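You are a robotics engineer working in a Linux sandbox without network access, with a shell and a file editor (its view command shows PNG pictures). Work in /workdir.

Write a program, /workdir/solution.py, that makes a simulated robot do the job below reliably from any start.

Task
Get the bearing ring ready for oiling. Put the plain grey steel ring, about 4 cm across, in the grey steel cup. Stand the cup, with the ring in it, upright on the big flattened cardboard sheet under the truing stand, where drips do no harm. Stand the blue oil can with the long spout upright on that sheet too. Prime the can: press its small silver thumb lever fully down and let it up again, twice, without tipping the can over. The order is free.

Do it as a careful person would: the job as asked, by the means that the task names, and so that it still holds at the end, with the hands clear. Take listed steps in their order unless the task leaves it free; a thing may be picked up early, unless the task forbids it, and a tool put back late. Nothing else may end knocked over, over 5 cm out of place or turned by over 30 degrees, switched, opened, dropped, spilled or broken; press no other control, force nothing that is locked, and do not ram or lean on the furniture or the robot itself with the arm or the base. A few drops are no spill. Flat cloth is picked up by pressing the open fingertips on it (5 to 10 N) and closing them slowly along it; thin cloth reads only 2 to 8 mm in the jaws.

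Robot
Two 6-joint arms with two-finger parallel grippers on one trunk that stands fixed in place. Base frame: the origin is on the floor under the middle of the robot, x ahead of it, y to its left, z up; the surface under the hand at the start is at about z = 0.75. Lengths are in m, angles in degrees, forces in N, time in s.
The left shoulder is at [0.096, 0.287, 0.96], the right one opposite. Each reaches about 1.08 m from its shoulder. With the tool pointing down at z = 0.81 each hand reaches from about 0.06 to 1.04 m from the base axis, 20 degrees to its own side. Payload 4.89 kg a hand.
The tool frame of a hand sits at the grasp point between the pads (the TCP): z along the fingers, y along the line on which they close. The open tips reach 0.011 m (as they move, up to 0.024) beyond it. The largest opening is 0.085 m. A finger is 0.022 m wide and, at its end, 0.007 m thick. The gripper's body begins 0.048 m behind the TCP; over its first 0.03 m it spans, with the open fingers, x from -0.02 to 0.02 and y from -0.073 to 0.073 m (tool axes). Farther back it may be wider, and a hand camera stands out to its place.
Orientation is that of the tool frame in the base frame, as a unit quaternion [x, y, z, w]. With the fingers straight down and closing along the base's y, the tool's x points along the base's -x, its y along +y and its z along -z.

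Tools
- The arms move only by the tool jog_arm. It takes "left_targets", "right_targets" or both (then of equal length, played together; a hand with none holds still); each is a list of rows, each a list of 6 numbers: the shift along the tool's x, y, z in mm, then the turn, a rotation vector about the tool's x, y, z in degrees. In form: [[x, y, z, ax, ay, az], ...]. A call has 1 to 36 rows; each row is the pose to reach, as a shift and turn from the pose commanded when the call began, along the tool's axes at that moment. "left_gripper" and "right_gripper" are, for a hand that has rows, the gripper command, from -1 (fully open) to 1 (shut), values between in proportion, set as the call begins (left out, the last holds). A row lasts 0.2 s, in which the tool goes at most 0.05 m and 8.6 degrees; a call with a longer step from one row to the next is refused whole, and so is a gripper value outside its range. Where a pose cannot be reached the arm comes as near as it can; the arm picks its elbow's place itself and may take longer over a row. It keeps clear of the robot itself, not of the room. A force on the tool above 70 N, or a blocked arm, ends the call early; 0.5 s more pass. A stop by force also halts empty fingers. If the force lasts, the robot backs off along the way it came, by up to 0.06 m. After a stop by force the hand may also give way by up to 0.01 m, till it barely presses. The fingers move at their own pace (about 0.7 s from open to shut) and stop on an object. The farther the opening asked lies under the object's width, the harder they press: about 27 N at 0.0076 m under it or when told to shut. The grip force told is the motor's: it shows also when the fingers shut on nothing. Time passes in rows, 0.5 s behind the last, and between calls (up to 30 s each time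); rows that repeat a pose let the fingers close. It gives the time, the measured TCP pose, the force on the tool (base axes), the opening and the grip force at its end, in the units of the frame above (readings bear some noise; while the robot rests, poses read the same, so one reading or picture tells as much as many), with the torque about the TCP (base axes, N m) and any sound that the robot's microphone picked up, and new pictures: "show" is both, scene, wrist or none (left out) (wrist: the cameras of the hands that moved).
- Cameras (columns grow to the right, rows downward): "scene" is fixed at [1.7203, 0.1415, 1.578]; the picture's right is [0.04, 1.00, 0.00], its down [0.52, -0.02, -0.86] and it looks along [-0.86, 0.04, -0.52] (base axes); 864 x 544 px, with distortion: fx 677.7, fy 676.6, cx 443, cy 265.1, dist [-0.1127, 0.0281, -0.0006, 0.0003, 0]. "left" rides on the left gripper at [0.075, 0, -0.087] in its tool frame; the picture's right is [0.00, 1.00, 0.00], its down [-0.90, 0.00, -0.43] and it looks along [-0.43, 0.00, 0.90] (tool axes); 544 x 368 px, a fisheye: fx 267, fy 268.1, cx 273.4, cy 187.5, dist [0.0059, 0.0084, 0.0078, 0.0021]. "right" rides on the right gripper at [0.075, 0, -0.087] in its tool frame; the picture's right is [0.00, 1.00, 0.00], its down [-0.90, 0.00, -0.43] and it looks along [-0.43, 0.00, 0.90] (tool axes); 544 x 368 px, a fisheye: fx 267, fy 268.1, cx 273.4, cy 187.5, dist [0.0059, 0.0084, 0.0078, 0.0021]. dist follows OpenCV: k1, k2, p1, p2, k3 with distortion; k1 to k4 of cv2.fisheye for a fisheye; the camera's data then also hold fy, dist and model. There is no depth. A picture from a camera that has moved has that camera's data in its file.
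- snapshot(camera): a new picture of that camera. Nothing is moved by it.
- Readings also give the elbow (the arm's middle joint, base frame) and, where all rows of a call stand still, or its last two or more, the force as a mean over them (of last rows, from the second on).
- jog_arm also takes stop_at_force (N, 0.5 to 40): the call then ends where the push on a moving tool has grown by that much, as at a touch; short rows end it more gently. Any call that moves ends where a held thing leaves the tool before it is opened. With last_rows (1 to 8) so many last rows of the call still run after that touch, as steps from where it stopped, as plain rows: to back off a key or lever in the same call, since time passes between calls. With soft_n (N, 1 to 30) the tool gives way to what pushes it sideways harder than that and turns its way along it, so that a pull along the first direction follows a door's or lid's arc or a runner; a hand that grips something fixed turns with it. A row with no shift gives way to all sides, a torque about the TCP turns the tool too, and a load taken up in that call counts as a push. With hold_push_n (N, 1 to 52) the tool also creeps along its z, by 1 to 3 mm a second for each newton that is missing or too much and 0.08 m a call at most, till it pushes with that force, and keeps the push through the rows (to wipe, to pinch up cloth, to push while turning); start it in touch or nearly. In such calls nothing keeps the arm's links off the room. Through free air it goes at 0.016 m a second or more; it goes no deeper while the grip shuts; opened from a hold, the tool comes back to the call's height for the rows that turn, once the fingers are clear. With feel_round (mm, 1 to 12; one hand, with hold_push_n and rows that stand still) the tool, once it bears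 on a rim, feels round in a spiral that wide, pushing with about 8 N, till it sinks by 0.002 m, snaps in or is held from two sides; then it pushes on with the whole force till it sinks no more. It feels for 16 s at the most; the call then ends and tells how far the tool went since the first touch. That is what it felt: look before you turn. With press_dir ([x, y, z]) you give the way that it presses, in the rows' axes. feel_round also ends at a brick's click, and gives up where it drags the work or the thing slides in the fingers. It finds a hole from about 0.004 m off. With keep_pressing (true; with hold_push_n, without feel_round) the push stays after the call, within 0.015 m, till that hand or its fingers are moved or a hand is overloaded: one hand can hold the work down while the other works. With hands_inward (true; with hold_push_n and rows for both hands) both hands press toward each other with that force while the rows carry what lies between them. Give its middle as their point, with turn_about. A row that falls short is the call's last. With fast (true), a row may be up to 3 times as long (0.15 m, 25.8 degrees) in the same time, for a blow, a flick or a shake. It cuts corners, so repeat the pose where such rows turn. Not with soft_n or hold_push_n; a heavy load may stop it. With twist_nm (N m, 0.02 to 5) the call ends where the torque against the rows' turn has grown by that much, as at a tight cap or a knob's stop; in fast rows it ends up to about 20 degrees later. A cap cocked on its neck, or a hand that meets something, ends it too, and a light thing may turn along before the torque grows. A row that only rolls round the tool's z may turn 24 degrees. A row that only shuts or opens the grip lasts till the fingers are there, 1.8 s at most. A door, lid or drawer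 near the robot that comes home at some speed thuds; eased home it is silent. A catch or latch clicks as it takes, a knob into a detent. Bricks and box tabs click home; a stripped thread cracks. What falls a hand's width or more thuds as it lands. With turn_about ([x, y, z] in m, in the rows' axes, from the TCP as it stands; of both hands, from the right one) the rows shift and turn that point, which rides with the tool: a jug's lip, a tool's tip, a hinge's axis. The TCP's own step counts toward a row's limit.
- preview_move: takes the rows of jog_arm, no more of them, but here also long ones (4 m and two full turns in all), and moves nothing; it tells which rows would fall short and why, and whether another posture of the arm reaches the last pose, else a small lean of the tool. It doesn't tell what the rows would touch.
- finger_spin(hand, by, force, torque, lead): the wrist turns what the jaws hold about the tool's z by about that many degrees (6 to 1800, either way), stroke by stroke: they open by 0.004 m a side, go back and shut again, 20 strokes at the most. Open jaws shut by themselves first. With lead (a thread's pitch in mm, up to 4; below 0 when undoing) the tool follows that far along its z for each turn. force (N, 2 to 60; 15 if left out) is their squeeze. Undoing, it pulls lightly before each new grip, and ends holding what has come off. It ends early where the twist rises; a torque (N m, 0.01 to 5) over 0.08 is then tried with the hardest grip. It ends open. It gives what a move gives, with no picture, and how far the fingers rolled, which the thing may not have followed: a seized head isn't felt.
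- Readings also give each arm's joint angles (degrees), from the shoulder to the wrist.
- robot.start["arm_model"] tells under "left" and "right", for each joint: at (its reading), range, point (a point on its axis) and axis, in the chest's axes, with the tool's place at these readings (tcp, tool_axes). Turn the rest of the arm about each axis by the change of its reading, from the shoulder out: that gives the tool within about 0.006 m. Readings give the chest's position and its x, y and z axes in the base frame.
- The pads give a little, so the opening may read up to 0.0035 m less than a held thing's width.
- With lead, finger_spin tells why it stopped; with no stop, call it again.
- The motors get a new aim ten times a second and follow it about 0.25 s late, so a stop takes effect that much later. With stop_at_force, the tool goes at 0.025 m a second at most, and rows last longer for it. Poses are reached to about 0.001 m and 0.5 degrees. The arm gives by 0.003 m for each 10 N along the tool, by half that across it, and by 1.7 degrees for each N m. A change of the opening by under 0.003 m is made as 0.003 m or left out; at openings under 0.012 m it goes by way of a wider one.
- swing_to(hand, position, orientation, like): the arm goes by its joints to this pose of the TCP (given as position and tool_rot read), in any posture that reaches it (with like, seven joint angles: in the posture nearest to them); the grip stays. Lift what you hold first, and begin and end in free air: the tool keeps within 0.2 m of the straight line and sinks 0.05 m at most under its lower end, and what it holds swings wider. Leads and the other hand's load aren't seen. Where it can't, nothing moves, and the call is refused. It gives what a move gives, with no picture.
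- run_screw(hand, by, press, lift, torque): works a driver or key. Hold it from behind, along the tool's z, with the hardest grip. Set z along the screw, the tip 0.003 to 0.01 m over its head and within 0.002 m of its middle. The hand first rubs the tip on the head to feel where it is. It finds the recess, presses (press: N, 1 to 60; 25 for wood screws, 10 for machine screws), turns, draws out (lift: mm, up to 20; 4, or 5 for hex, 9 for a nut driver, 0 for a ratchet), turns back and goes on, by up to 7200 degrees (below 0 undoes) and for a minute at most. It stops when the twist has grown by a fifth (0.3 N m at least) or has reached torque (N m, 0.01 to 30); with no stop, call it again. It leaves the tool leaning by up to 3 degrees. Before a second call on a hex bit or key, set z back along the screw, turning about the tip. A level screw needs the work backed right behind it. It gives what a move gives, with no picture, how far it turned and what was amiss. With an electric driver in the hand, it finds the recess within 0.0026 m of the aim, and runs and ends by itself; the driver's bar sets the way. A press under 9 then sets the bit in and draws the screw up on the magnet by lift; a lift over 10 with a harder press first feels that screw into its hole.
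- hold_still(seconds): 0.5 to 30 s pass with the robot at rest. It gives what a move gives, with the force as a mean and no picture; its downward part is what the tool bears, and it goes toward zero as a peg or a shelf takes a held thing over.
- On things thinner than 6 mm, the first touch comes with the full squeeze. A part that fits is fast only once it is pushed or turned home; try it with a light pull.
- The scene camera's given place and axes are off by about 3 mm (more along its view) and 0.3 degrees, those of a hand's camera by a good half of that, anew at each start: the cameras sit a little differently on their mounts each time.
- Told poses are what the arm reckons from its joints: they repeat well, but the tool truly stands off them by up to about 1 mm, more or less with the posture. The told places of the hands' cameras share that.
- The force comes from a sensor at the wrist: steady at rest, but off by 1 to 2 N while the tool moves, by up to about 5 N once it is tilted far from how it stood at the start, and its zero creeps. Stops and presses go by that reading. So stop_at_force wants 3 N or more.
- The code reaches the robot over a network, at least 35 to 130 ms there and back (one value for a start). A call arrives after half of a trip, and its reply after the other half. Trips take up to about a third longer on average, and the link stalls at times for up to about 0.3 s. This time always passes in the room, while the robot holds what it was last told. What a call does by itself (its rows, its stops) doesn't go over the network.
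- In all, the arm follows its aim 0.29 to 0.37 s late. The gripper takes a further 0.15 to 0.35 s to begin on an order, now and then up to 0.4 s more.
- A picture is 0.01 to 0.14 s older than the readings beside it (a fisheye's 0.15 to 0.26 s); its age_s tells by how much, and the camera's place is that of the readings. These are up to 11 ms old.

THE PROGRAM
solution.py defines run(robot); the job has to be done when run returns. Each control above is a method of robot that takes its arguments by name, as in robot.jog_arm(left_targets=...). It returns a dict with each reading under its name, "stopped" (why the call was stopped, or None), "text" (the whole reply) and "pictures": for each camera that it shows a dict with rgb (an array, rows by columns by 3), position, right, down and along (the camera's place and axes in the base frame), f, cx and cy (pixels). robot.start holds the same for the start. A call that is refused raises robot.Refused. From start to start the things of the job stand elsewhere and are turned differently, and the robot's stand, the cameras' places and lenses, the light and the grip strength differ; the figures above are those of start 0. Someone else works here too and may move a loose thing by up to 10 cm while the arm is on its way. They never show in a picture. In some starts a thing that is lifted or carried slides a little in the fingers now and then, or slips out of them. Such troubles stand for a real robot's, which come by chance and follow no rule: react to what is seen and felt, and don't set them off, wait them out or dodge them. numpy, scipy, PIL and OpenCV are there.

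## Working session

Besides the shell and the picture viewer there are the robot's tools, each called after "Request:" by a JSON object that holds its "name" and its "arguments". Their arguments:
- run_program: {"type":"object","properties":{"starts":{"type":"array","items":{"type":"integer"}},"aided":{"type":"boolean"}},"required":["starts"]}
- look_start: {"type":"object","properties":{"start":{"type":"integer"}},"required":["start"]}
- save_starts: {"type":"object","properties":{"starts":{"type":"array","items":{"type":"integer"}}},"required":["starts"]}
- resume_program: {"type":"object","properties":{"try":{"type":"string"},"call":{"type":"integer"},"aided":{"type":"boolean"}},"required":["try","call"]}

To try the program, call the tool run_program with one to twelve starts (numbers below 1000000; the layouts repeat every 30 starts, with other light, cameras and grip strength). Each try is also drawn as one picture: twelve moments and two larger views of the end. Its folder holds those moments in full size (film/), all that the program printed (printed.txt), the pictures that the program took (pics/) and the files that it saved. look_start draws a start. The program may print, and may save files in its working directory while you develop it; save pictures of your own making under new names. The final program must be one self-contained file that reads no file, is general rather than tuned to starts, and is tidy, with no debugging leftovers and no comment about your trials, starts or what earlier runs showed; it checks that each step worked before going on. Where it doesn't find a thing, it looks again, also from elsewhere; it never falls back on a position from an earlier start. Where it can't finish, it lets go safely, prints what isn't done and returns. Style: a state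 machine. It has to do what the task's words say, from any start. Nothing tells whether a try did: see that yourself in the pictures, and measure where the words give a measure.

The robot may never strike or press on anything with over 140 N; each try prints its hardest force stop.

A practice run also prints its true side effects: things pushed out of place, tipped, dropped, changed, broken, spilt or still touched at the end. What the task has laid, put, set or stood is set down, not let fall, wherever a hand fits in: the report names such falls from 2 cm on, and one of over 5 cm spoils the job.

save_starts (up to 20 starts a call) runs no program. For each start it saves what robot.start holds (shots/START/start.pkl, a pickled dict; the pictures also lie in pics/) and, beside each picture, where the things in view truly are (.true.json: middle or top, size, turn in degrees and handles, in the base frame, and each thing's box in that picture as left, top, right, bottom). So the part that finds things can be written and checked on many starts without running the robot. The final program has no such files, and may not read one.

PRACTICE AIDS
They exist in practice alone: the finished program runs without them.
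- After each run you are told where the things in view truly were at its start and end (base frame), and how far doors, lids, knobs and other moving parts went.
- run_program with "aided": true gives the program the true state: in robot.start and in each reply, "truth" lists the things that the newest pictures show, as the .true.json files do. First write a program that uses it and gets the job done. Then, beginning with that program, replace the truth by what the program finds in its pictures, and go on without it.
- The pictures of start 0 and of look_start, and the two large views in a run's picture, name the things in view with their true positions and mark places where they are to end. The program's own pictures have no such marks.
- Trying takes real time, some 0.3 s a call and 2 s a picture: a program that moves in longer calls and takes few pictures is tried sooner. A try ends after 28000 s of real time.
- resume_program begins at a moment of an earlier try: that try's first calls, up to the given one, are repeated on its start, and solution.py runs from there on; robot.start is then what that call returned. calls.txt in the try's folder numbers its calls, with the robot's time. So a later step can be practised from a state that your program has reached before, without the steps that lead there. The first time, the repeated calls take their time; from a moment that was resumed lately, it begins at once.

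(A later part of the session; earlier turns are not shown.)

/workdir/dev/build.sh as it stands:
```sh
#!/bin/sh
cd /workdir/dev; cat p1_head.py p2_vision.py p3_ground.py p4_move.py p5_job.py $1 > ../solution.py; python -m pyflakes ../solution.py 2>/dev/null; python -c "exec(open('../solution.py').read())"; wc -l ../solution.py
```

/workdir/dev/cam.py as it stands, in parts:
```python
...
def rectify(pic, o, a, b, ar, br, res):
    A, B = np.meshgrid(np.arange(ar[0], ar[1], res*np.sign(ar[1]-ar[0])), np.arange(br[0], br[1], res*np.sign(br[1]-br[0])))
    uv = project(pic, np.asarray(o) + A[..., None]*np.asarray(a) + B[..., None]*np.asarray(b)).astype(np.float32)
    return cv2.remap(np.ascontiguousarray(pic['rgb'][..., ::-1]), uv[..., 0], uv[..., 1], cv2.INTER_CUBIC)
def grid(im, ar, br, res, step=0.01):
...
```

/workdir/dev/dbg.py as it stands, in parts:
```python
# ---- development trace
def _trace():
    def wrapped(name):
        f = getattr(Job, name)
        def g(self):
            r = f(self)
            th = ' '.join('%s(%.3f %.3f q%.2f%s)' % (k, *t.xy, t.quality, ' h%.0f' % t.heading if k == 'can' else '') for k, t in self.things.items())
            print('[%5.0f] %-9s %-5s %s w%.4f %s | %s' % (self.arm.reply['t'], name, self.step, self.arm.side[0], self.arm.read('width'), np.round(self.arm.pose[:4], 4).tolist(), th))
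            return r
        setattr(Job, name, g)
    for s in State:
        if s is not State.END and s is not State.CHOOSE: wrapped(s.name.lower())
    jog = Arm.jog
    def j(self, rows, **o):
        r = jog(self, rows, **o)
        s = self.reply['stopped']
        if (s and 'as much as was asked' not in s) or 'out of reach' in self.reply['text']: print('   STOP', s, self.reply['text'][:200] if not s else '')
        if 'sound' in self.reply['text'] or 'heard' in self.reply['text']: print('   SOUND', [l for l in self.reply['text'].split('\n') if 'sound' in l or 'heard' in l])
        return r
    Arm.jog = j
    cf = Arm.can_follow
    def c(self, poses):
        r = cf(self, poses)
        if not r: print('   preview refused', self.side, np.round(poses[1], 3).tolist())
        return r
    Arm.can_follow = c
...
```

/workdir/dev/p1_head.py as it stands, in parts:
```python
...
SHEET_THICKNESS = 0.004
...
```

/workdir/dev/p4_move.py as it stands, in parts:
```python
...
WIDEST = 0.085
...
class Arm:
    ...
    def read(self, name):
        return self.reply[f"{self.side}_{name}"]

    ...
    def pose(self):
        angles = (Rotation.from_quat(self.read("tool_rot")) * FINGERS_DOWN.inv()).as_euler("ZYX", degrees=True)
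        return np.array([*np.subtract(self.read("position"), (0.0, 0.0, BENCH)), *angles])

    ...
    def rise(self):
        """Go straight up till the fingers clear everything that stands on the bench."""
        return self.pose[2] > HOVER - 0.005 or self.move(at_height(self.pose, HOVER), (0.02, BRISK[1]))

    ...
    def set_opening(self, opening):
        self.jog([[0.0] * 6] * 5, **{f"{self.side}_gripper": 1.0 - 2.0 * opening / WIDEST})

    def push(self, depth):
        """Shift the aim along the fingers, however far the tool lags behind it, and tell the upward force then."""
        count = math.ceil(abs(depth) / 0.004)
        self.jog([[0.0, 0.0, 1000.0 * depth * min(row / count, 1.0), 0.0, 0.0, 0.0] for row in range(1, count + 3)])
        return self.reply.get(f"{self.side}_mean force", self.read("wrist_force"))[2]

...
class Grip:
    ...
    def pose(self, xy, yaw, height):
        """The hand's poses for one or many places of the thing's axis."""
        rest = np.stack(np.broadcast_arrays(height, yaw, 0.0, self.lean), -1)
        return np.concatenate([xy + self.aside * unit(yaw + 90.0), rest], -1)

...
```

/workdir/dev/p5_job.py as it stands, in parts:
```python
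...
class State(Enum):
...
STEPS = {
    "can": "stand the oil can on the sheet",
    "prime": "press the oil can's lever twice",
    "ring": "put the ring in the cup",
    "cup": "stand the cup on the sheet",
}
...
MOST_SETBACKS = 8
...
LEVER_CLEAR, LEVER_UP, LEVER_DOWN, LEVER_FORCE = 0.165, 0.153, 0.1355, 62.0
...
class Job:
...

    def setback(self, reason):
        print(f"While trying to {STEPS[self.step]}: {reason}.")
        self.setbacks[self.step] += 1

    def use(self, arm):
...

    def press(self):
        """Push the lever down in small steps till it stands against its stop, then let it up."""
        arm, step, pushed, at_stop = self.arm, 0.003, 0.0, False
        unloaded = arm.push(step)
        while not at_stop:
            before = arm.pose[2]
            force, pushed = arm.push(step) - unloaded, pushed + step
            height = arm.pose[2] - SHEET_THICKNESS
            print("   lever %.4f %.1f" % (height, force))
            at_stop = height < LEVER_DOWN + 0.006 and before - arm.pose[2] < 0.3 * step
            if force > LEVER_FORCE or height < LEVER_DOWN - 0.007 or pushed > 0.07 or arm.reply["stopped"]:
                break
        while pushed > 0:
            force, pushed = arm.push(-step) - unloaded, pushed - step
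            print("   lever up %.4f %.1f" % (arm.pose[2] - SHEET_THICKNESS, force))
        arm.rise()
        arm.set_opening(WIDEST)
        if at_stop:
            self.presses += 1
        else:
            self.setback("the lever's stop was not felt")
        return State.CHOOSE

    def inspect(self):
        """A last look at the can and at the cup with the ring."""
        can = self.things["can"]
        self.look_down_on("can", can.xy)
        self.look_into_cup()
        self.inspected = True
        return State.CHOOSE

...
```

Request:
{"name": "run_program", "arguments": {"starts": [42,43]}}

```text
start 42: the program ran to its end; ended at 281 s after 157 calls; force stops 0; side effects: none; picture: runs/010_start42/film.png
truly, at the start (base frame, m): bearing ring middle [0.246, 0.276, 0.753], turned -175.0 degrees; steel soaking cup middle [0.411, 0.192, 0.78], turned 101.0 degrees; flattened carton middle [0.834, 0.226, 0.752], turned -90.0 degrees; oil can middle [0.377, -0.125, 0.837], turned 84.0 degrees; oil can thumb lever middle [0.372, -0.185, 0.873], turned to -0.0 degrees (shut 0.0, open 22.0); left feeler screw middle [0.758, 0.319, 1.026], turned to 0.0 degrees (shut 2160.0, open -1440.0); spoke nipple middle [0.759, 0.272, 1.059], turned to -220.0 degrees (shut 720.0, open -900.0); spoke nipple middle [0.773, 0.27, 1.018], turned to -40.0 degrees (shut 720.0, open -900.0); spoke nipple middle [0.776, 0.263, 1.185], turned to -270.0 degrees (shut 720.0, open -900.0); spoke nipple middle [0.795, 0.273, 0.98], turned to -15.0 degrees (shut 720.0, open -900.0); right feeler screw middle [0.753, 0.225, 1.021], turned to -0.0 degrees (shut 2160.0, open -1440.0); thick cardboard core middle [0.599, -0.26, 0.787], turned -90.0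 degrees; spoke nipple middle [0.8, 0.263, 1.221], turned to -60.0 degrees (shut 720.0, open -900.0); gauge arm middle [0.828, 0.28, 0.917], turned to 0.5 degrees (shut 0.0, open 32.0); spoke nipple middle [0.832, 0.256, 1.251], turned to -360.0 degrees (shut 720.0, open -900.0); left handwheel middle [0.957, 0.41, 1.105], turned to 0.0 degrees (shut 540.0, open -5400.0)
truly, at the end (base frame, m): bearing ring middle [0.632, 0.193, 0.761], turned -130.0 degrees; steel soaking cup middle [0.632, 0.194, 0.784], turned 101.0 degrees; flattened carton middle [0.836, 0.226, 0.752], turned -90.0 degrees; oil can middle [0.66, 0.03, 0.841], turned 0.0 degrees; oil can thumb lever middle [0.6, 0.03, 0.877], turned to -0.0 degrees (shut 0.0, open 22.0)
truly, parts that move: oil can thumb lever turns from 0 (shut) to 22 (open) degrees: -0 at the start, -0 to 22 on the way, -0 at the end; left feeler screw turns from 2160 (shut) to -1440 (open) degrees: 0 at the start, 0 to 0 on the way, 0 at the end; spoke nipple turns from 720 (shut) to -900 (open) degrees: -220 at the start, -220 to -220 on the way, -220 at the end; spoke nipple turns from 720 (shut) to -900 (open) degrees: -40 at the start, -40 to -40 on the way, -40 at the end; spoke nipple turns from 720 (shut) to -900 (open) degrees: -270 at the start, -270 to -270 on the way, -270 at the end; spoke nipple turns from 720 (shut) to -900 (open) degrees: -15 at the start, -15 to -15 on the way, -15 at the end; right feeler screw turns from 2160 (shut) to -1440 (open) degrees: -0 at the start, -0 to -0 on the way, -0 at the end; spoke nipple turns from 720 (shut) to -900 (open) degrees: -60 at the start, -60 to -60 on the way, -60 at the end
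.192 q1.00) ring(0.245 0.275 q0.19) can(0.641 0.031 q0.94 h0)
[  183] aim       ring  r w0.0852 [0.2452, 0.276, 0.1001, -60.4141] | cup(0.409 0.192 q1.00) ring(0.246 0.275 q0.31) can(0.641 0.031 q0.94 h0)
[  198] grasp     ring  r w0.0324 [0.246, 0.2765, 0.0239, -60.0014] | cup(0.409 0.192 q1.00) ring(0.246 0.275 q0.31) can(0.641 0.031 q0.94 h0)
[  206] carry     ring  r w0.0324 [0.4082, 0.1917, 0.1001, -20.3952] | cup(0.409 0.192 q1.00) ring(0.246 0.275 q0.31) can(0.641 0.031 q0.94 h0)
[  210] align     ring  r w0.0324 [0.4116, 0.1914, 0.1002, -19.9229] | cup(0.411 0.192 q1.00) ring(0.246 0.275 q0.31) can(0.641 0.031 q0.94 h0)
[  218] set_down  ring  r w0.0324 [0.4114, 0.1914, 0.0401, -19.9229] | cup(0.411 0.192 q1.00) ring(0.246 0.275 q0.31) can(0.641 0.031 q0.94 h0)
[  225] let_go    ring  r w0.0848 [0.4112, 0.191, 0.2297, -19.9229] | cup(0.411 0.192 q1.00) ring(0.246 0.275 q0.31) can(0.641 0.031 q0.94 h0)
[  226] check     ring  r w0.0848 [0.4112, 0.191, 0.2298, -19.9229] | cup(0.410 0.191 q1.00) can(0.641 0.031 q0.94 h0) ring(0.411 0.190 q0.27)
   preview refused right [0.41, 0.237, 0.056, 0.0, 0.0, -7.0]
[  226] plan      cup   r w0.0848 [0.4112, 0.191, 0.2298, -19.9229] | cup(0.410 0.191 q1.00) can(0.641 0.031 q0.94 h0) ring(0.411 0.190 q0.27)
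[  231] aim       cup   r w0.0848 [0.3942, 0.234, 0.1599, 20.1828] | cup(0.411 0.191 q1.00) can(0.641 0.031 q0.94 h0) ring(0.412 0.190 q0.39)
[  246] grasp     cup   r w0.0044 [0.3956, 0.234, 0.0561, 19.9929] | cup(0.411 0.191 q1.00) can(0.641 0.031 q0.94 h0) ring(0.412 0.190 q0.39)
[  254] carry     cup   r w0.0048 [0.6166, 0.2353, 0.0759, 19.9757] | cup(0.411 0.191 q1.00) can(0.641 0.031 q0.94 h0) ring(0.412 0.190 q0.39)
[  256] set_down  cup   r w0.0044 [0.6164, 0.2354, 0.0607, 19.9806] | cup(0.411 0.191 q1.00) can(0.641 0.031 q0.94 h0) ring(0.412 0.190 q0.39)
[  264] let_go    cup   r w0.0848 [0.617, 0.236, 0.2297, 19.9701] | cup(0.411 0.191 q1.00) can(0.641 0.031 q0.94 h0) ring(0.412 0.190 q0.39)
[  265] check     cup   r w0.0848 [0.6326, 0.1926, 0.2305, 19.9229] | can(0.641 0.031 q0.94 h0) ring(0.633 0.192 q0.22) cup(0.634 0.193 q1.00)
[  277] inspect   cup   l w0.0852 [0.6339, 0.1923, 0.2301, 0.2291] | can(0.646 0.029 q0.94 h0) ring(0.632 0.192 q0.30) cup(0.632 0.194 q1.00)
[  281] finish    cup   l w0.0852 [0.361, 0.2916, 0.6702, -0.3439] | can(0.646 0.029 q0.94 h0) ring(0.632 0.192 q0.30) cup(0.632 0.194 q1.00)
The ring is in the cup, the cup and the oil can stand on the sheet, and the can is primed.

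start 43: the program ran to its end; ended at 274 s after 153 calls; force stops 0; side effects: none; picture: runs/010_start43/film.png
truly, at the start (base frame, m): bearing ring middle [0.443, 0.045, 0.753], turned -9.0 degrees; steel soaking cup middle [0.296, 0.129, 0.78], turned -145.0 degrees; flattened carton middle [0.834, 0.326, 0.752], turned -90.0 degrees; oil can middle [0.37, -0.045, 0.837], turned -8.0 degrees; oil can thumb lever middle [0.31, -0.037, 0.873], turned to -0.0 degrees (shut 0.0, open 22.0); spoke nipple middle [0.755, 0.367, 1.102], turned to -75.0 degrees (shut 720.0, open -900.0); spoke nipple middle [0.759, 0.372, 1.059], turned to -220.0 degrees (shut 720.0, open -900.0); left feeler screw middle [0.758, 0.419, 1.026], turned to 0.0 degrees (shut 2160.0, open -1440.0); spoke nipple middle [0.761, 0.368, 1.145], turned to -20.0 degrees (shut 720.0, open -900.0); spoke nipple middle [0.776, 0.363, 1.185], turned to -270.0 degrees (shut 720.0, open -900.0); right feeler screw middle [0.753, 0.325, 1.021], turned to -0.0 degrees (shut 2160.0, open -1440.0); spoke nipple middle [0.8, 0.363, 1.221], turned to -60.0 degrees (shut 720.0, open -900.0); spoke nipple middle [0.832, 0.356, 1.251], turned to -360.0 degrees (shut 720.0, open -900.0); gauge arm middle [0.828, 0.38, 0.917], turned to 0.5 degrees (shut 0.0, open 32.0); spoke nipple middle [0.869, 0.356, 1.273], turned to -35.0 degrees (shut 720.0, open -900.0); left axle cup middle [0.953, 0.435, 1.101], slid to 0.0 (shut 0.003, open -0.03)
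truly, at the end (base frame, m): bearing ring middle [0.633, 0.285, 0.761], turned -15.0 degrees; steel soaking cup middle [0.632, 0.286, 0.784], turned -145.0 degrees; flattened carton middle [0.836, 0.326, 0.752], turned -90.0 degrees; oil can middle [0.657, 0.124, 0.841], turned 1.0 degrees; oil can thumb lever middle [0.597, 0.123, 0.877], turned to -0.0 degrees (shut 0.0, open 22.0)
truly, parts that move: oil can thumb lever turns from 0 (shut) to 22 (open) degrees: -0 at the start, -0 to 22 on the way, -0 at the end; spoke nipple turns from 720 (shut) to -900 (open) degrees: -75 at the start, -75 to -75 on the way, -75 at the end; spoke nipple turns from 720 (shut) to -900 (open) degrees: -220 at the start, -220 to -220 on the way, -220 at the end; left feeler screw turns from 2160 (shut) to -1440 (open) degrees: 0 at the start, 0 to 0 on the way, 0 at the end; spoke nipple turns from 720 (shut) to -900 (open) degrees: -20 at the start, -20 to -20 on the way, -20 at the end; spoke nipple turns from 720 (shut) to -900 (open) degrees: -270 at the start, -270 to -270 on the way, -270 at the end; right feeler screw turns from 2160 (shut) to -1440 (open) degrees: -0 at the start, -0 to -0 on the way, -0 at the end; spoke nipple turns from 720 (shut) to -900 (open) degrees: -60 at the start, -60 to -60 on the way, -60 at the end
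5] plan      ring  l w0.0851 [0.5798, 0.1218, 0.2299, 0.573] | cup(0.295 0.122 q1.00) ring(0.443 0.039 q0.18) can(0.638 0.122 q0.94 h0)
[  179] aim       ring  l w0.0851 [0.4427, 0.0434, 0.1002, -0.3439] | cup(0.295 0.122 q1.00) ring(0.443 0.044 q0.25) can(0.638 0.122 q0.94 h0)
[  194] grasp     ring  l w0.0344 [0.4423, 0.044, 0.0251, -0.0005] | cup(0.295 0.122 q1.00) ring(0.443 0.044 q0.25) can(0.638 0.122 q0.94 h0)
[  202] carry     ring  l w0.0344 [0.2948, 0.1218, 0.1006, 0.0003] | cup(0.295 0.122 q1.00) ring(0.443 0.044 q0.25) can(0.638 0.122 q0.94 h0)
[  206] align     ring  l w0.0344 [0.2962, 0.1277, 0.0994, -0.1146] | cup(0.296 0.127 q0.96) ring(0.443 0.044 q0.25) can(0.638 0.122 q0.94 h0)
[  214] set_down  ring  l w0.0344 [0.2958, 0.1274, 0.0406, -0.1146] | cup(0.296 0.127 q0.96) ring(0.443 0.044 q0.25) can(0.638 0.122 q0.94 h0)
[  221] let_go    ring  l w0.0851 [0.2969, 0.128, 0.2303, -0.1146] | cup(0.296 0.127 q0.96) ring(0.443 0.044 q0.25) can(0.638 0.122 q0.94 h0)
[  223] check     ring  l w0.0851 [0.297, 0.1281, 0.2303, -0.1153] | cup(0.295 0.127 q1.00) can(0.638 0.122 q0.94 h0) ring(0.296 0.126 q0.29)
[  223] plan      cup   l w0.0851 [0.297, 0.1281, 0.2303, -0.1153] | cup(0.295 0.127 q1.00) can(0.638 0.122 q0.94 h0) ring(0.296 0.126 q0.29)
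[  226] aim       cup   l w0.0851 [0.2942, 0.1731, 0.1595, 0.3502] | cup(0.295 0.127 q1.00) can(0.638 0.122 q0.94 h0) ring(0.296 0.126 q0.39)
[  242] grasp     cup   l w0.0052 [0.2955, 0.1736, 0.0563, -0.0138] | cup(0.295 0.127 q1.00) can(0.638 0.122 q0.94 h0) ring(0.296 0.126 q0.39)
[  253] carry     cup   l w0.0052 [0.632, 0.3303, 0.0756, -0.1144] | cup(0.295 0.127 q1.00) can(0.638 0.122 q0.94 h0) ring(0.296 0.126 q0.39)
[  256] set_down  cup   l w0.0052 [0.6327, 0.3306, 0.0598, -0.1143] | cup(0.295 0.127 q1.00) can(0.638 0.122 q0.94 h0) ring(0.296 0.126 q0.39)
[  264] let_go    cup   l w0.0851 [0.6323, 0.3296, 0.23, -0.1143] | cup(0.295 0.127 q1.00) can(0.638 0.122 q0.94 h0) ring(0.296 0.126 q0.39)
[  265] check     cup   l w0.0851 [0.6324, 0.2837, 0.2299, 0.0003] | can(0.638 0.122 q0.94 h0) ring(0.632 0.283 q0.32) cup(0.632 0.284 q1.00)
[  270] inspect   cup   l w0.0851 [0.6314, 0.2836, 0.2296, 0.0] | can(0.642 0.122 q0.94 h0) ring(0.632 0.283 q0.33) cup(0.632 0.283 q1.00)
[  274] finish    cup   l w0.0851 [0.3614, 0.2905, 0.671, -0.0003] | can(0.642 0.122 q0.94 h0) ring(0.632 0.283 q0.33) cup(0.632 0.283 q1.00)
The ring is in the cup, the cup and the oil can stand on the sheet, and the can is primed.
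```

```bash
cd /workdir; for s in 42 43; do echo == $s; grep -v "lever" runs/010_start$s/printed.txt | head -12 | cut -c1-170; grep "lever [0-9u]" runs/010_start$s/printed.txt | awk '{printf "%s%s:%s ", ($2=="up"?"^":""), $(NF-1)*1000, $NF} END{print ""}'; done; ls runs/010_start42/pics | head -50 | tr '\n' ' '
```

```text
== 42
[   16] survey    can   l w0.0852 [0.4205, 0.3593, 0.4, -0.1526] | can(0.375 -0.141 q0.92 h84) cup(0.409 0.192 q1.00) ring(0.245 0.275 q0.19)
[   16] plan      can   l w0.0852 [0.4205, 0.3593, 0.4, -0.1526] | can(0.375 -0.141 q0.92 h84) cup(0.409 0.192 q1.00) ring(0.245 0.275 q0.19)
[   25] aim       can   l w0.0852 [0.3755, -0.1394, 0.2058, 84.7324] | can(0.375 -0.139 q0.94 h84) cup(0.409 0.192 q1.00) ring(0.245 0.275 q0.19)
[   39] grasp     can   l w0.0340 [0.3751, -0.1394, 0.1107, 84.085] | can(0.375 -0.139 q0.94 h84) cup(0.409 0.192 q1.00) ring(0.245 0.275 q0.19)
[   49] carry     can   l w0.0340 [0.6366, 0.0316, 0.131, 0.2292] | can(0.375 -0.139 q0.94 h84) cup(0.409 0.192 q1.00) ring(0.245 0.275 q0.19)
[   51] set_down  can   l w0.0340 [0.6367, 0.0314, 0.1146, 0.2291] | can(0.375 -0.139 q0.94 h84) cup(0.409 0.192 q1.00) ring(0.245 0.275 q0.19)
[   58] let_go    can   l w0.0852 [0.6367, 0.0316, 0.2305, -0.3438] | can(0.375 -0.139 q0.94 h84) cup(0.409 0.192 q1.00) ring(0.245 0.275 q0.19)
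[   59] check     can   l w0.0852 [0.6364, 0.0317, 0.2296, -0.3438] | cup(0.409 0.192 q1.00) ring(0.245 0.275 q0.19) can(0.637 0.032 q0.94 h0)
   SOUND ['heard: thud']
[  114] press     prime l w0.0852 [0.5787, 0.0319, 0.2295, 0.2292] | cup(0.409 0.192 q1.00) ring(0.245 0.275 q0.19) can(0.637 0.032 q0.94 h0)
   SOUND ['heard: thud']
[  169] press     prime l w0.0852 [0.5825, 0.0311, 0.2295, -0.3445] | cup(0.409 0.192 q1.00) ring(0.245 0.275 q0.19) can(0.641 0.031 q0.94 h0)
159.4:-0.6 156.2:-0.1 153.2:-0.8 152:3.7 151.2:9.8 149.9:13.3 148.1:15.4 145.5:17.2 143.4:19.0 141.3:20.8 139.2:22.5 136.8:23.9 134.8:25.5 134.6:31.8 ^134.7:25.7 ^136.7:22.8 ^138.8:21.0 ^141:19.0 ^142.9:17.0 ^145.2:15.0 ^147.2:12.8 ^149.6:10.9 ^151.4:8.7 ^151.6:2.5 ^153.1:-0.6 ^156.3:-0.5 ^159.4:-0.3 ^162.2:-0.6 ^165.4:-0.4 158.2:0.2 155.2:0.2 151.9:0.3 151.7:4.3 151.2:10.9 149.8:13.2 148.2:16.0 145.7:17.8 143.5:19.3 141.3:20.6 138.8:22.6 137:24.3 135:25.9 134.9:32.0 ^134.8:28.0 ^136.7:23.2 ^138.8:21.7 ^141.1:19.3 ^143.4:17.8 ^145.1:15.4 ^147.4:13.3 ^149.4:11.7 ^151.1:9.0 ^151.5:4.0 ^152.7:0.3 ^155.5:0.2 ^158.4:-0.5 ^161.6:0.1 ^164.8:-0.3 
== 43
[   16] survey    can   l w0.0851 [0.4197, 0.3602, 0.4003, 0.1042] | can(0.354 -0.048 q0.90 h-8) cup(0.295 0.122 q1.00) ring(0.443 0.039 q0.18)
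[   16] plan      can   l w0.0851 [0.4197, 0.3602, 0.4003, 0.1042] | can(0.354 -0.048 q0.90 h-8) cup(0.295 0.122 q1.00) ring(0.443 0.039 q0.18)
[   24] aim       can   l w0.0851 [0.3542, -0.0437, 0.2054, -8.0245] | can(0.354 -0.044 q0.94 h-8) cup(0.295 0.122 q1.00) ring(0.443 0.039 q0.18)
[   39] grasp     can   l w0.0340 [0.3536, -0.0444, 0.111, -8.4902] | can(0.354 -0.044 q0.94 h-8) cup(0.295 0.122 q1.00) ring(0.443 0.039 q0.18)
[   50] carry     can   l w0.0340 [0.6319, 0.1249, 0.1311, 0.3438] | can(0.354 -0.044 q0.94 h-8) cup(0.295 0.122 q1.00) ring(0.443 0.039 q0.18)
[   52] set_down  can   l w0.0340 [0.6325, 0.1249, 0.1151, 0.3438] | can(0.354 -0.044 q0.94 h-8) cup(0.295 0.122 q1.00) ring(0.443 0.039 q0.18)
[   59] let_go    can   l w0.0851 [0.6322, 0.1249, 0.2297, 0.3438] | can(0.354 -0.044 q0.94 h-8) cup(0.295 0.122 q1.00) ring(0.443 0.039 q0.18)
[   60] check     can   l w0.0851 [0.6321, 0.1248, 0.2302, 0.3438] | cup(0.295 0.122 q1.00) ring(0.443 0.039 q0.18) can(0.634 0.123 q0.94 h0)
   SOUND ['heard: thud']
[  117] press     prime l w0.0851 [0.5762, 0.1228, 0.2298, 0.1146] | cup(0.295 0.122 q1.00) ring(0.443 0.039 q0.18) can(0.634 0.123 q0.94 h0)
   SOUND ['heard: thud']
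[  175] press     prime l w0.0851 [0.5798, 0.1218, 0.2299, 0.573] | cup(0.295 0.122 q1.00) ring(0.443 0.039 q0.18) can(0.638 0.122 q0.94 h0)
158.8:0.1 156.1:0.3 152.9:0.2 152.5:6.0 152:12.2 151.2:16.5 149.1:19.9 147.4:21.8 145:24.0 143.3:25.6 141.2:27.8 139:29.7 136.6:31.7 135.8:36.4 ^136.3:31.2 ^138.3:28.8 ^140.4:25.9 ^142.5:23.6 ^144.5:21.1 ^146.7:18.2 ^148.3:16.0 ^150:13.9 ^152.1:10.9 ^152.1:4.7 ^153:-0.0 ^156.2:-0.5 ^159.1:-0.7 ^162.2:-0.5 ^165:-0.3 158.7:-0.0 155.3:0.0 152.9:0.4 152.7:6.3 152:12.5 151.4:16.2 149.1:19.6 147.5:22.0 144.8:24.3 142.9:26.1 140.6:28.3 138.7:30.3 136.3:31.9 135.6:36.1 ^136:31.1 ^138.3:28.6 ^140.5:26.1 ^142.2:23.8 ^144.4:21.6 ^145.9:18.7 ^148.3:16.4 ^150.2:14.0 ^152.2:11.2 ^152.4:4.5 ^152.5:0.6 ^155.6:-0.3 ^158.8:-0.5 ^161.9:-0.6 ^164.8:-0.7 
000_left.json 000_left.png 000_right.json 000_right.png 000_scene.json 000_scene.png 004_right.json 004_right.png 006_right.json 006_right.png 010_left.json 010_left.png 013_left.json 013_left.png 017_left.json 017_left.png 019_left.json 019_left.png 038_left.json 038_left.png 040_left.json 040_left.png 088_left.json 088_left.png 136_right.json 136_right.png 138_right.json 138_right.png 150_right.json 150_right.png 160_right.json 160_right.png 164_right.json 164_right.png 167_right.json 167_right.png 183_right.json 183_right.png 185_right.json 185_right.png 189_left.json 189_left.png 
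```

View /workdir/runs/010_start42/film.png

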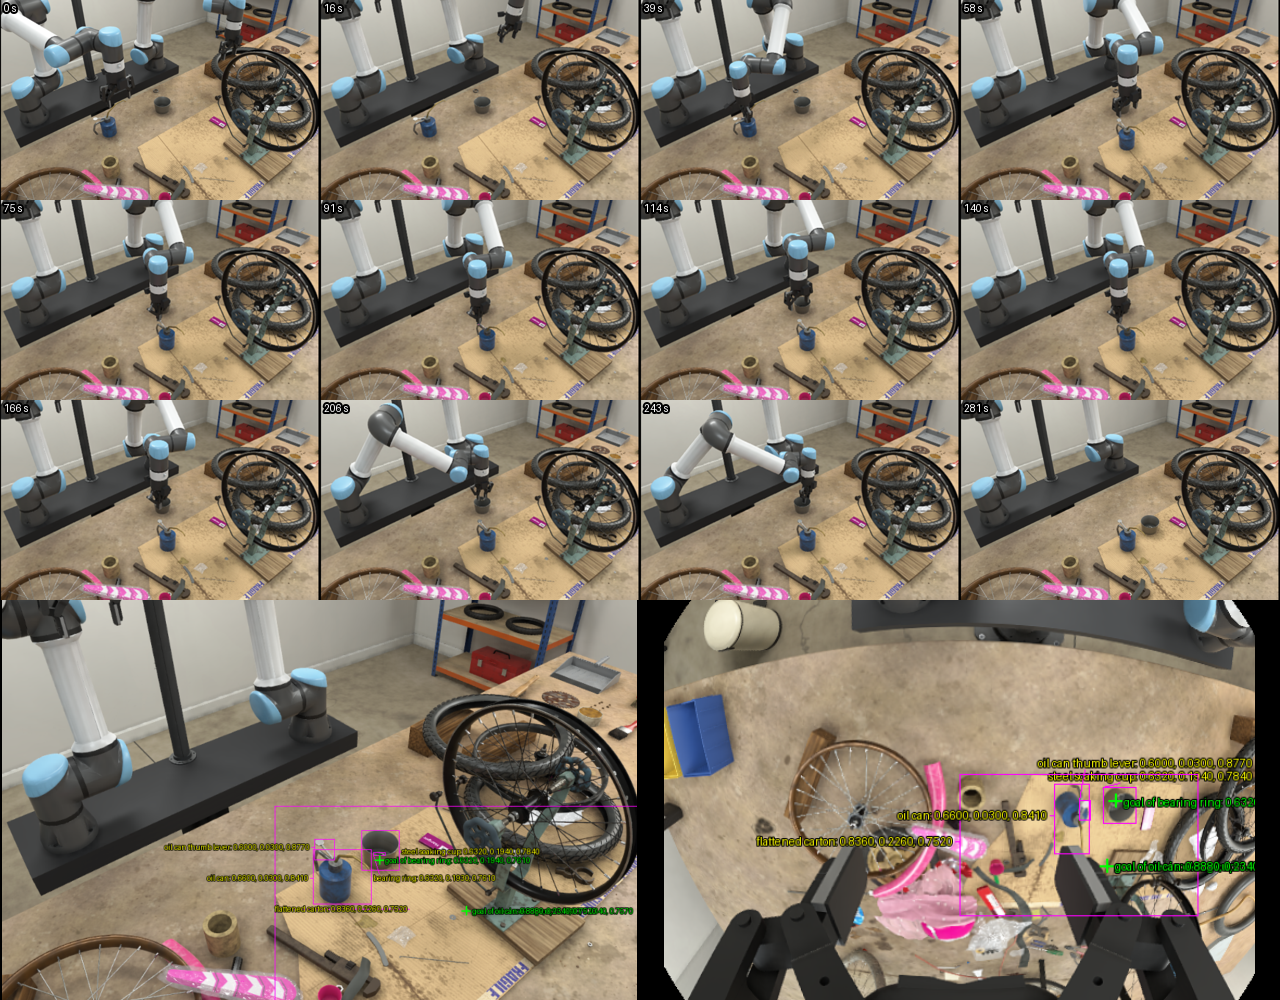

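```bash
cd /workdir/dev; python - <<'E'
import json,glob,pickle,numpy as np,cv2
from cam import *
for f in glob.glob('../shots/0/pics/*.true.json'):
    j=json.load(open(f)); 
    print(f, type(j), [k for k in j] if isinstance(j,dict) else '')
    for t in (j['things'] if isinstance(j,dict) else j):
        if 'carton' in t['name']: print(t)
L=pickle.load(open('../runs/008_start0/log.pkl','rb'))
c=np.array([0.934,0.377])
ims=[]
for i in (0,8):
    im=rectify(L[i]['pic'],[*c,0.754],[0,1,0],[1,0,0],(-0.42,0.42),(-0.36,0.40),0.001)
    ims.append(grid(im,(-0.42,0.42),(-0.36,0.40),0.001,0.05))
cv2.imwrite('../view/a.png',np.hstack(ims))
E
```

```text
../shots/0/pics/000_scene.true.json <class 'dict'> ['time_s', 'things']
{'name': 'flattened carton', 'centre': [0.934, 0.377, 0.752], 'size': [1.058, 0.559, 0.004], 'yaw': -90.0, 'tilt': 0, 'foot_top_z': [0.75, 0.754], 'box': [353, 340, 897, 558]}
../shots/0/pics/000_right.true.json <class 'dict'> ['time_s', 'things']
{'name': 'flattened carton', 'centre': [0.934, 0.377, 0.752], 'size': [1.058, 0.559, 0.004], 'yaw': -90.0, 'tilt': 0, 'foot_top_z': [0.75, 0.754], 'box': [249, 197, 524, 346]}
../shots/0/pics/000_left.true.json <class 'dict'> ['time_s', 'things']
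{'name': 'flattened carton', 'centre': [0.934, 0.377, 0.752], 'size': [1.058, 0.559, 0.004], 'yaw': -90.0, 'tilt': 0, 'foot_top_z': [0.75, 0.754], 'box': [76, 172, 395, 343]}
```

View /workdir/view/a.png

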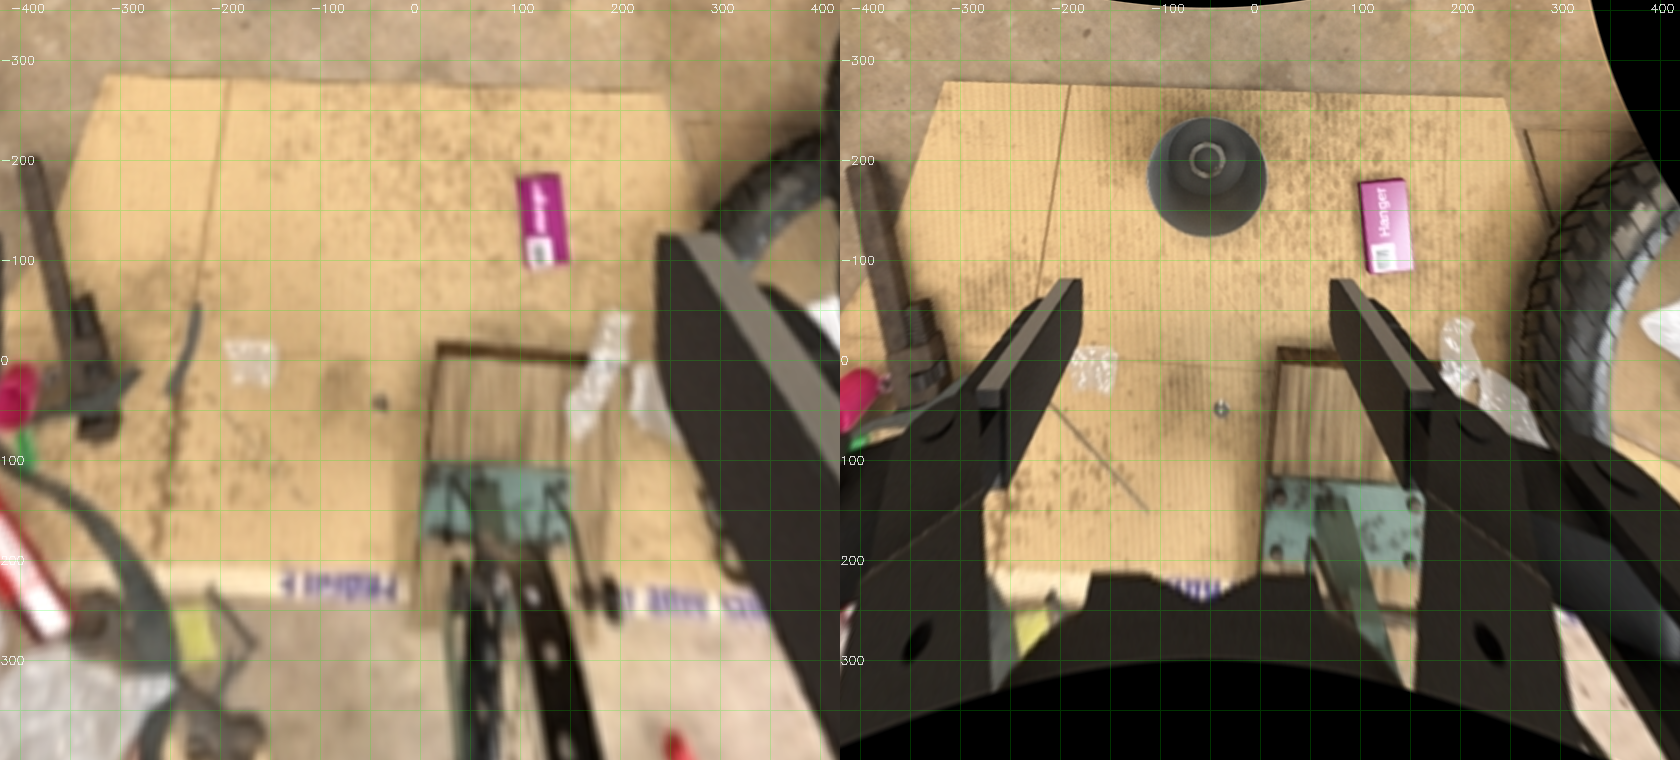

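```bash
cd /workdir; grep -B3 -A2 SOUND runs/010_start4[23]/printed.txt | cut -c1-90
```

```text
runs/010_start42/printed.txt-   lever 0.1413 20.8
runs/010_start42/printed.txt-   lever 0.1392 22.5
runs/010_start42/printed.txt-   lever 0.1368 23.9
runs/010_start42/printed.txt:   SOUND ['heard: thud']
runs/010_start42/printed.txt-   lever 0.1348 25.5
runs/010_start42/printed.txt-   lever 0.1346 31.8
--
runs/010_start42/printed.txt-   lever 0.1413 20.6
runs/010_start42/printed.txt-   lever 0.1388 22.6
runs/010_start42/printed.txt-   lever 0.1370 24.3
runs/010_start42/printed.txt:   SOUND ['heard: thud']
runs/010_start42/printed.txt-   lever 0.1350 25.9
runs/010_start42/printed.txt-   lever 0.1349 32.0
--
runs/010_start43/printed.txt-   lever 0.1412 27.8
runs/010_start43/printed.txt-   lever 0.1390 29.7
runs/010_start43/printed.txt-   lever 0.1366 31.7
runs/010_start43/printed.txt:   SOUND ['heard: thud']
runs/010_start43/printed.txt-   lever 0.1358 36.4
runs/010_start43/printed.txt-   lever up 0.1363 31.2
--
runs/010_start43/printed.txt-   lever 0.1429 26.1
runs/010_start43/printed.txt-   lever 0.1406 28.3
runs/010_start43/printed.txt-   lever 0.1387 30.3
runs/010_start43/printed.txt:   SOUND ['heard: thud']
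runs/010_start43/printed.txt-   lever 0.1363 31.9
runs/010_start43/printed.txt-   lever 0.1356 36.1
```

```bash
cd /workdir/dev; python - <<'E'
s=open('p5_job.py').read()
old=s[s.index('    def press(self):'):s.index('    def inspect(self):')]
new='''    def press(self):
        """Ease the lever down till it stands against its stop, then let it up and feel that it follows."""
        arm, step = self.arm, 0.003
        unloaded = arm.push(step)
        height, force, pushed, at_stop = arm.pose[2] - SHEET_THICKNESS, 0.0, 0.0, False
        while not (at_stop or arm.reply["stopped"]) and force < LEVER_FORCE and height > LEVER_DOWN - 0.007:
            last_height, last_force = height, force
            force, height, pushed = arm.push(step) - unloaded, arm.pose[2] - SHEET_THICKNESS, pushed + step
            print("   lever %.4f %.1f" % (height, force))
            at_stop = height < LEVER_DOWN + 0.005 and last_height - height < 0.3 * step and force > last_force + 4.0
            if pushed > 0.07:
                break
        followed = False
        for _ in range(math.ceil(pushed / (2 * step))):
            force, height = arm.push(-2 * step) - unloaded, arm.pose[2] - SHEET_THICKNESS
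            print("   lever up %.4f %.1f" % (height, force))
            followed = followed or (height > LEVER_UP - 0.008 and force > 1.5)
        arm.rise()
        arm.set_opening(WIDEST)
        if not at_stop:
            self.setback("the lever's stop was not felt", MOST_SETBACKS / 3)
        elif not followed:
            self.setback("the lever did not come up again", MOST_SETBACKS)
        else:
            self.presses += 1
        return State.CHOOSE

'''
s=s.replace(old,new)
s=s.replace('''    def setback(self, reason):
        print(f"While trying to {STEPS[self.step]}: {reason}.")
        self.setbacks[self.step] += 1
''','''    def setback(self, reason, weight=1):
        print(f"While trying to {STEPS[self.step]}: {reason}.")
        self.setbacks[self.step] += weight
''')
open('p5_job.py','w').write(s)
s=open('p4_move.py').read()
s=s.replace("count = math.ceil(abs(depth) / 0.004)","count = 3")
open('p4_move.py','w').write(s)
s=open('dbg.py').read()
s=s.replace("_trace()\n","_trace()\n",1)
s+='''

import builtins, io
_log = io.StringIO()
def print(*a):
    builtins.print(*a, file=_log)
    t = ' '.join(str(x) for x in a)
    if not t.startswith(('[', '   lever')): builtins.print(t[:150])
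_run = run
def run(robot):
    try: _run(robot)
    finally: open('trace.txt', 'w').write(_log.getvalue())
'''
open('dbg.py','w').write(s)
E
./build.sh dbg.py
```

```text
971 ../solution.py
```

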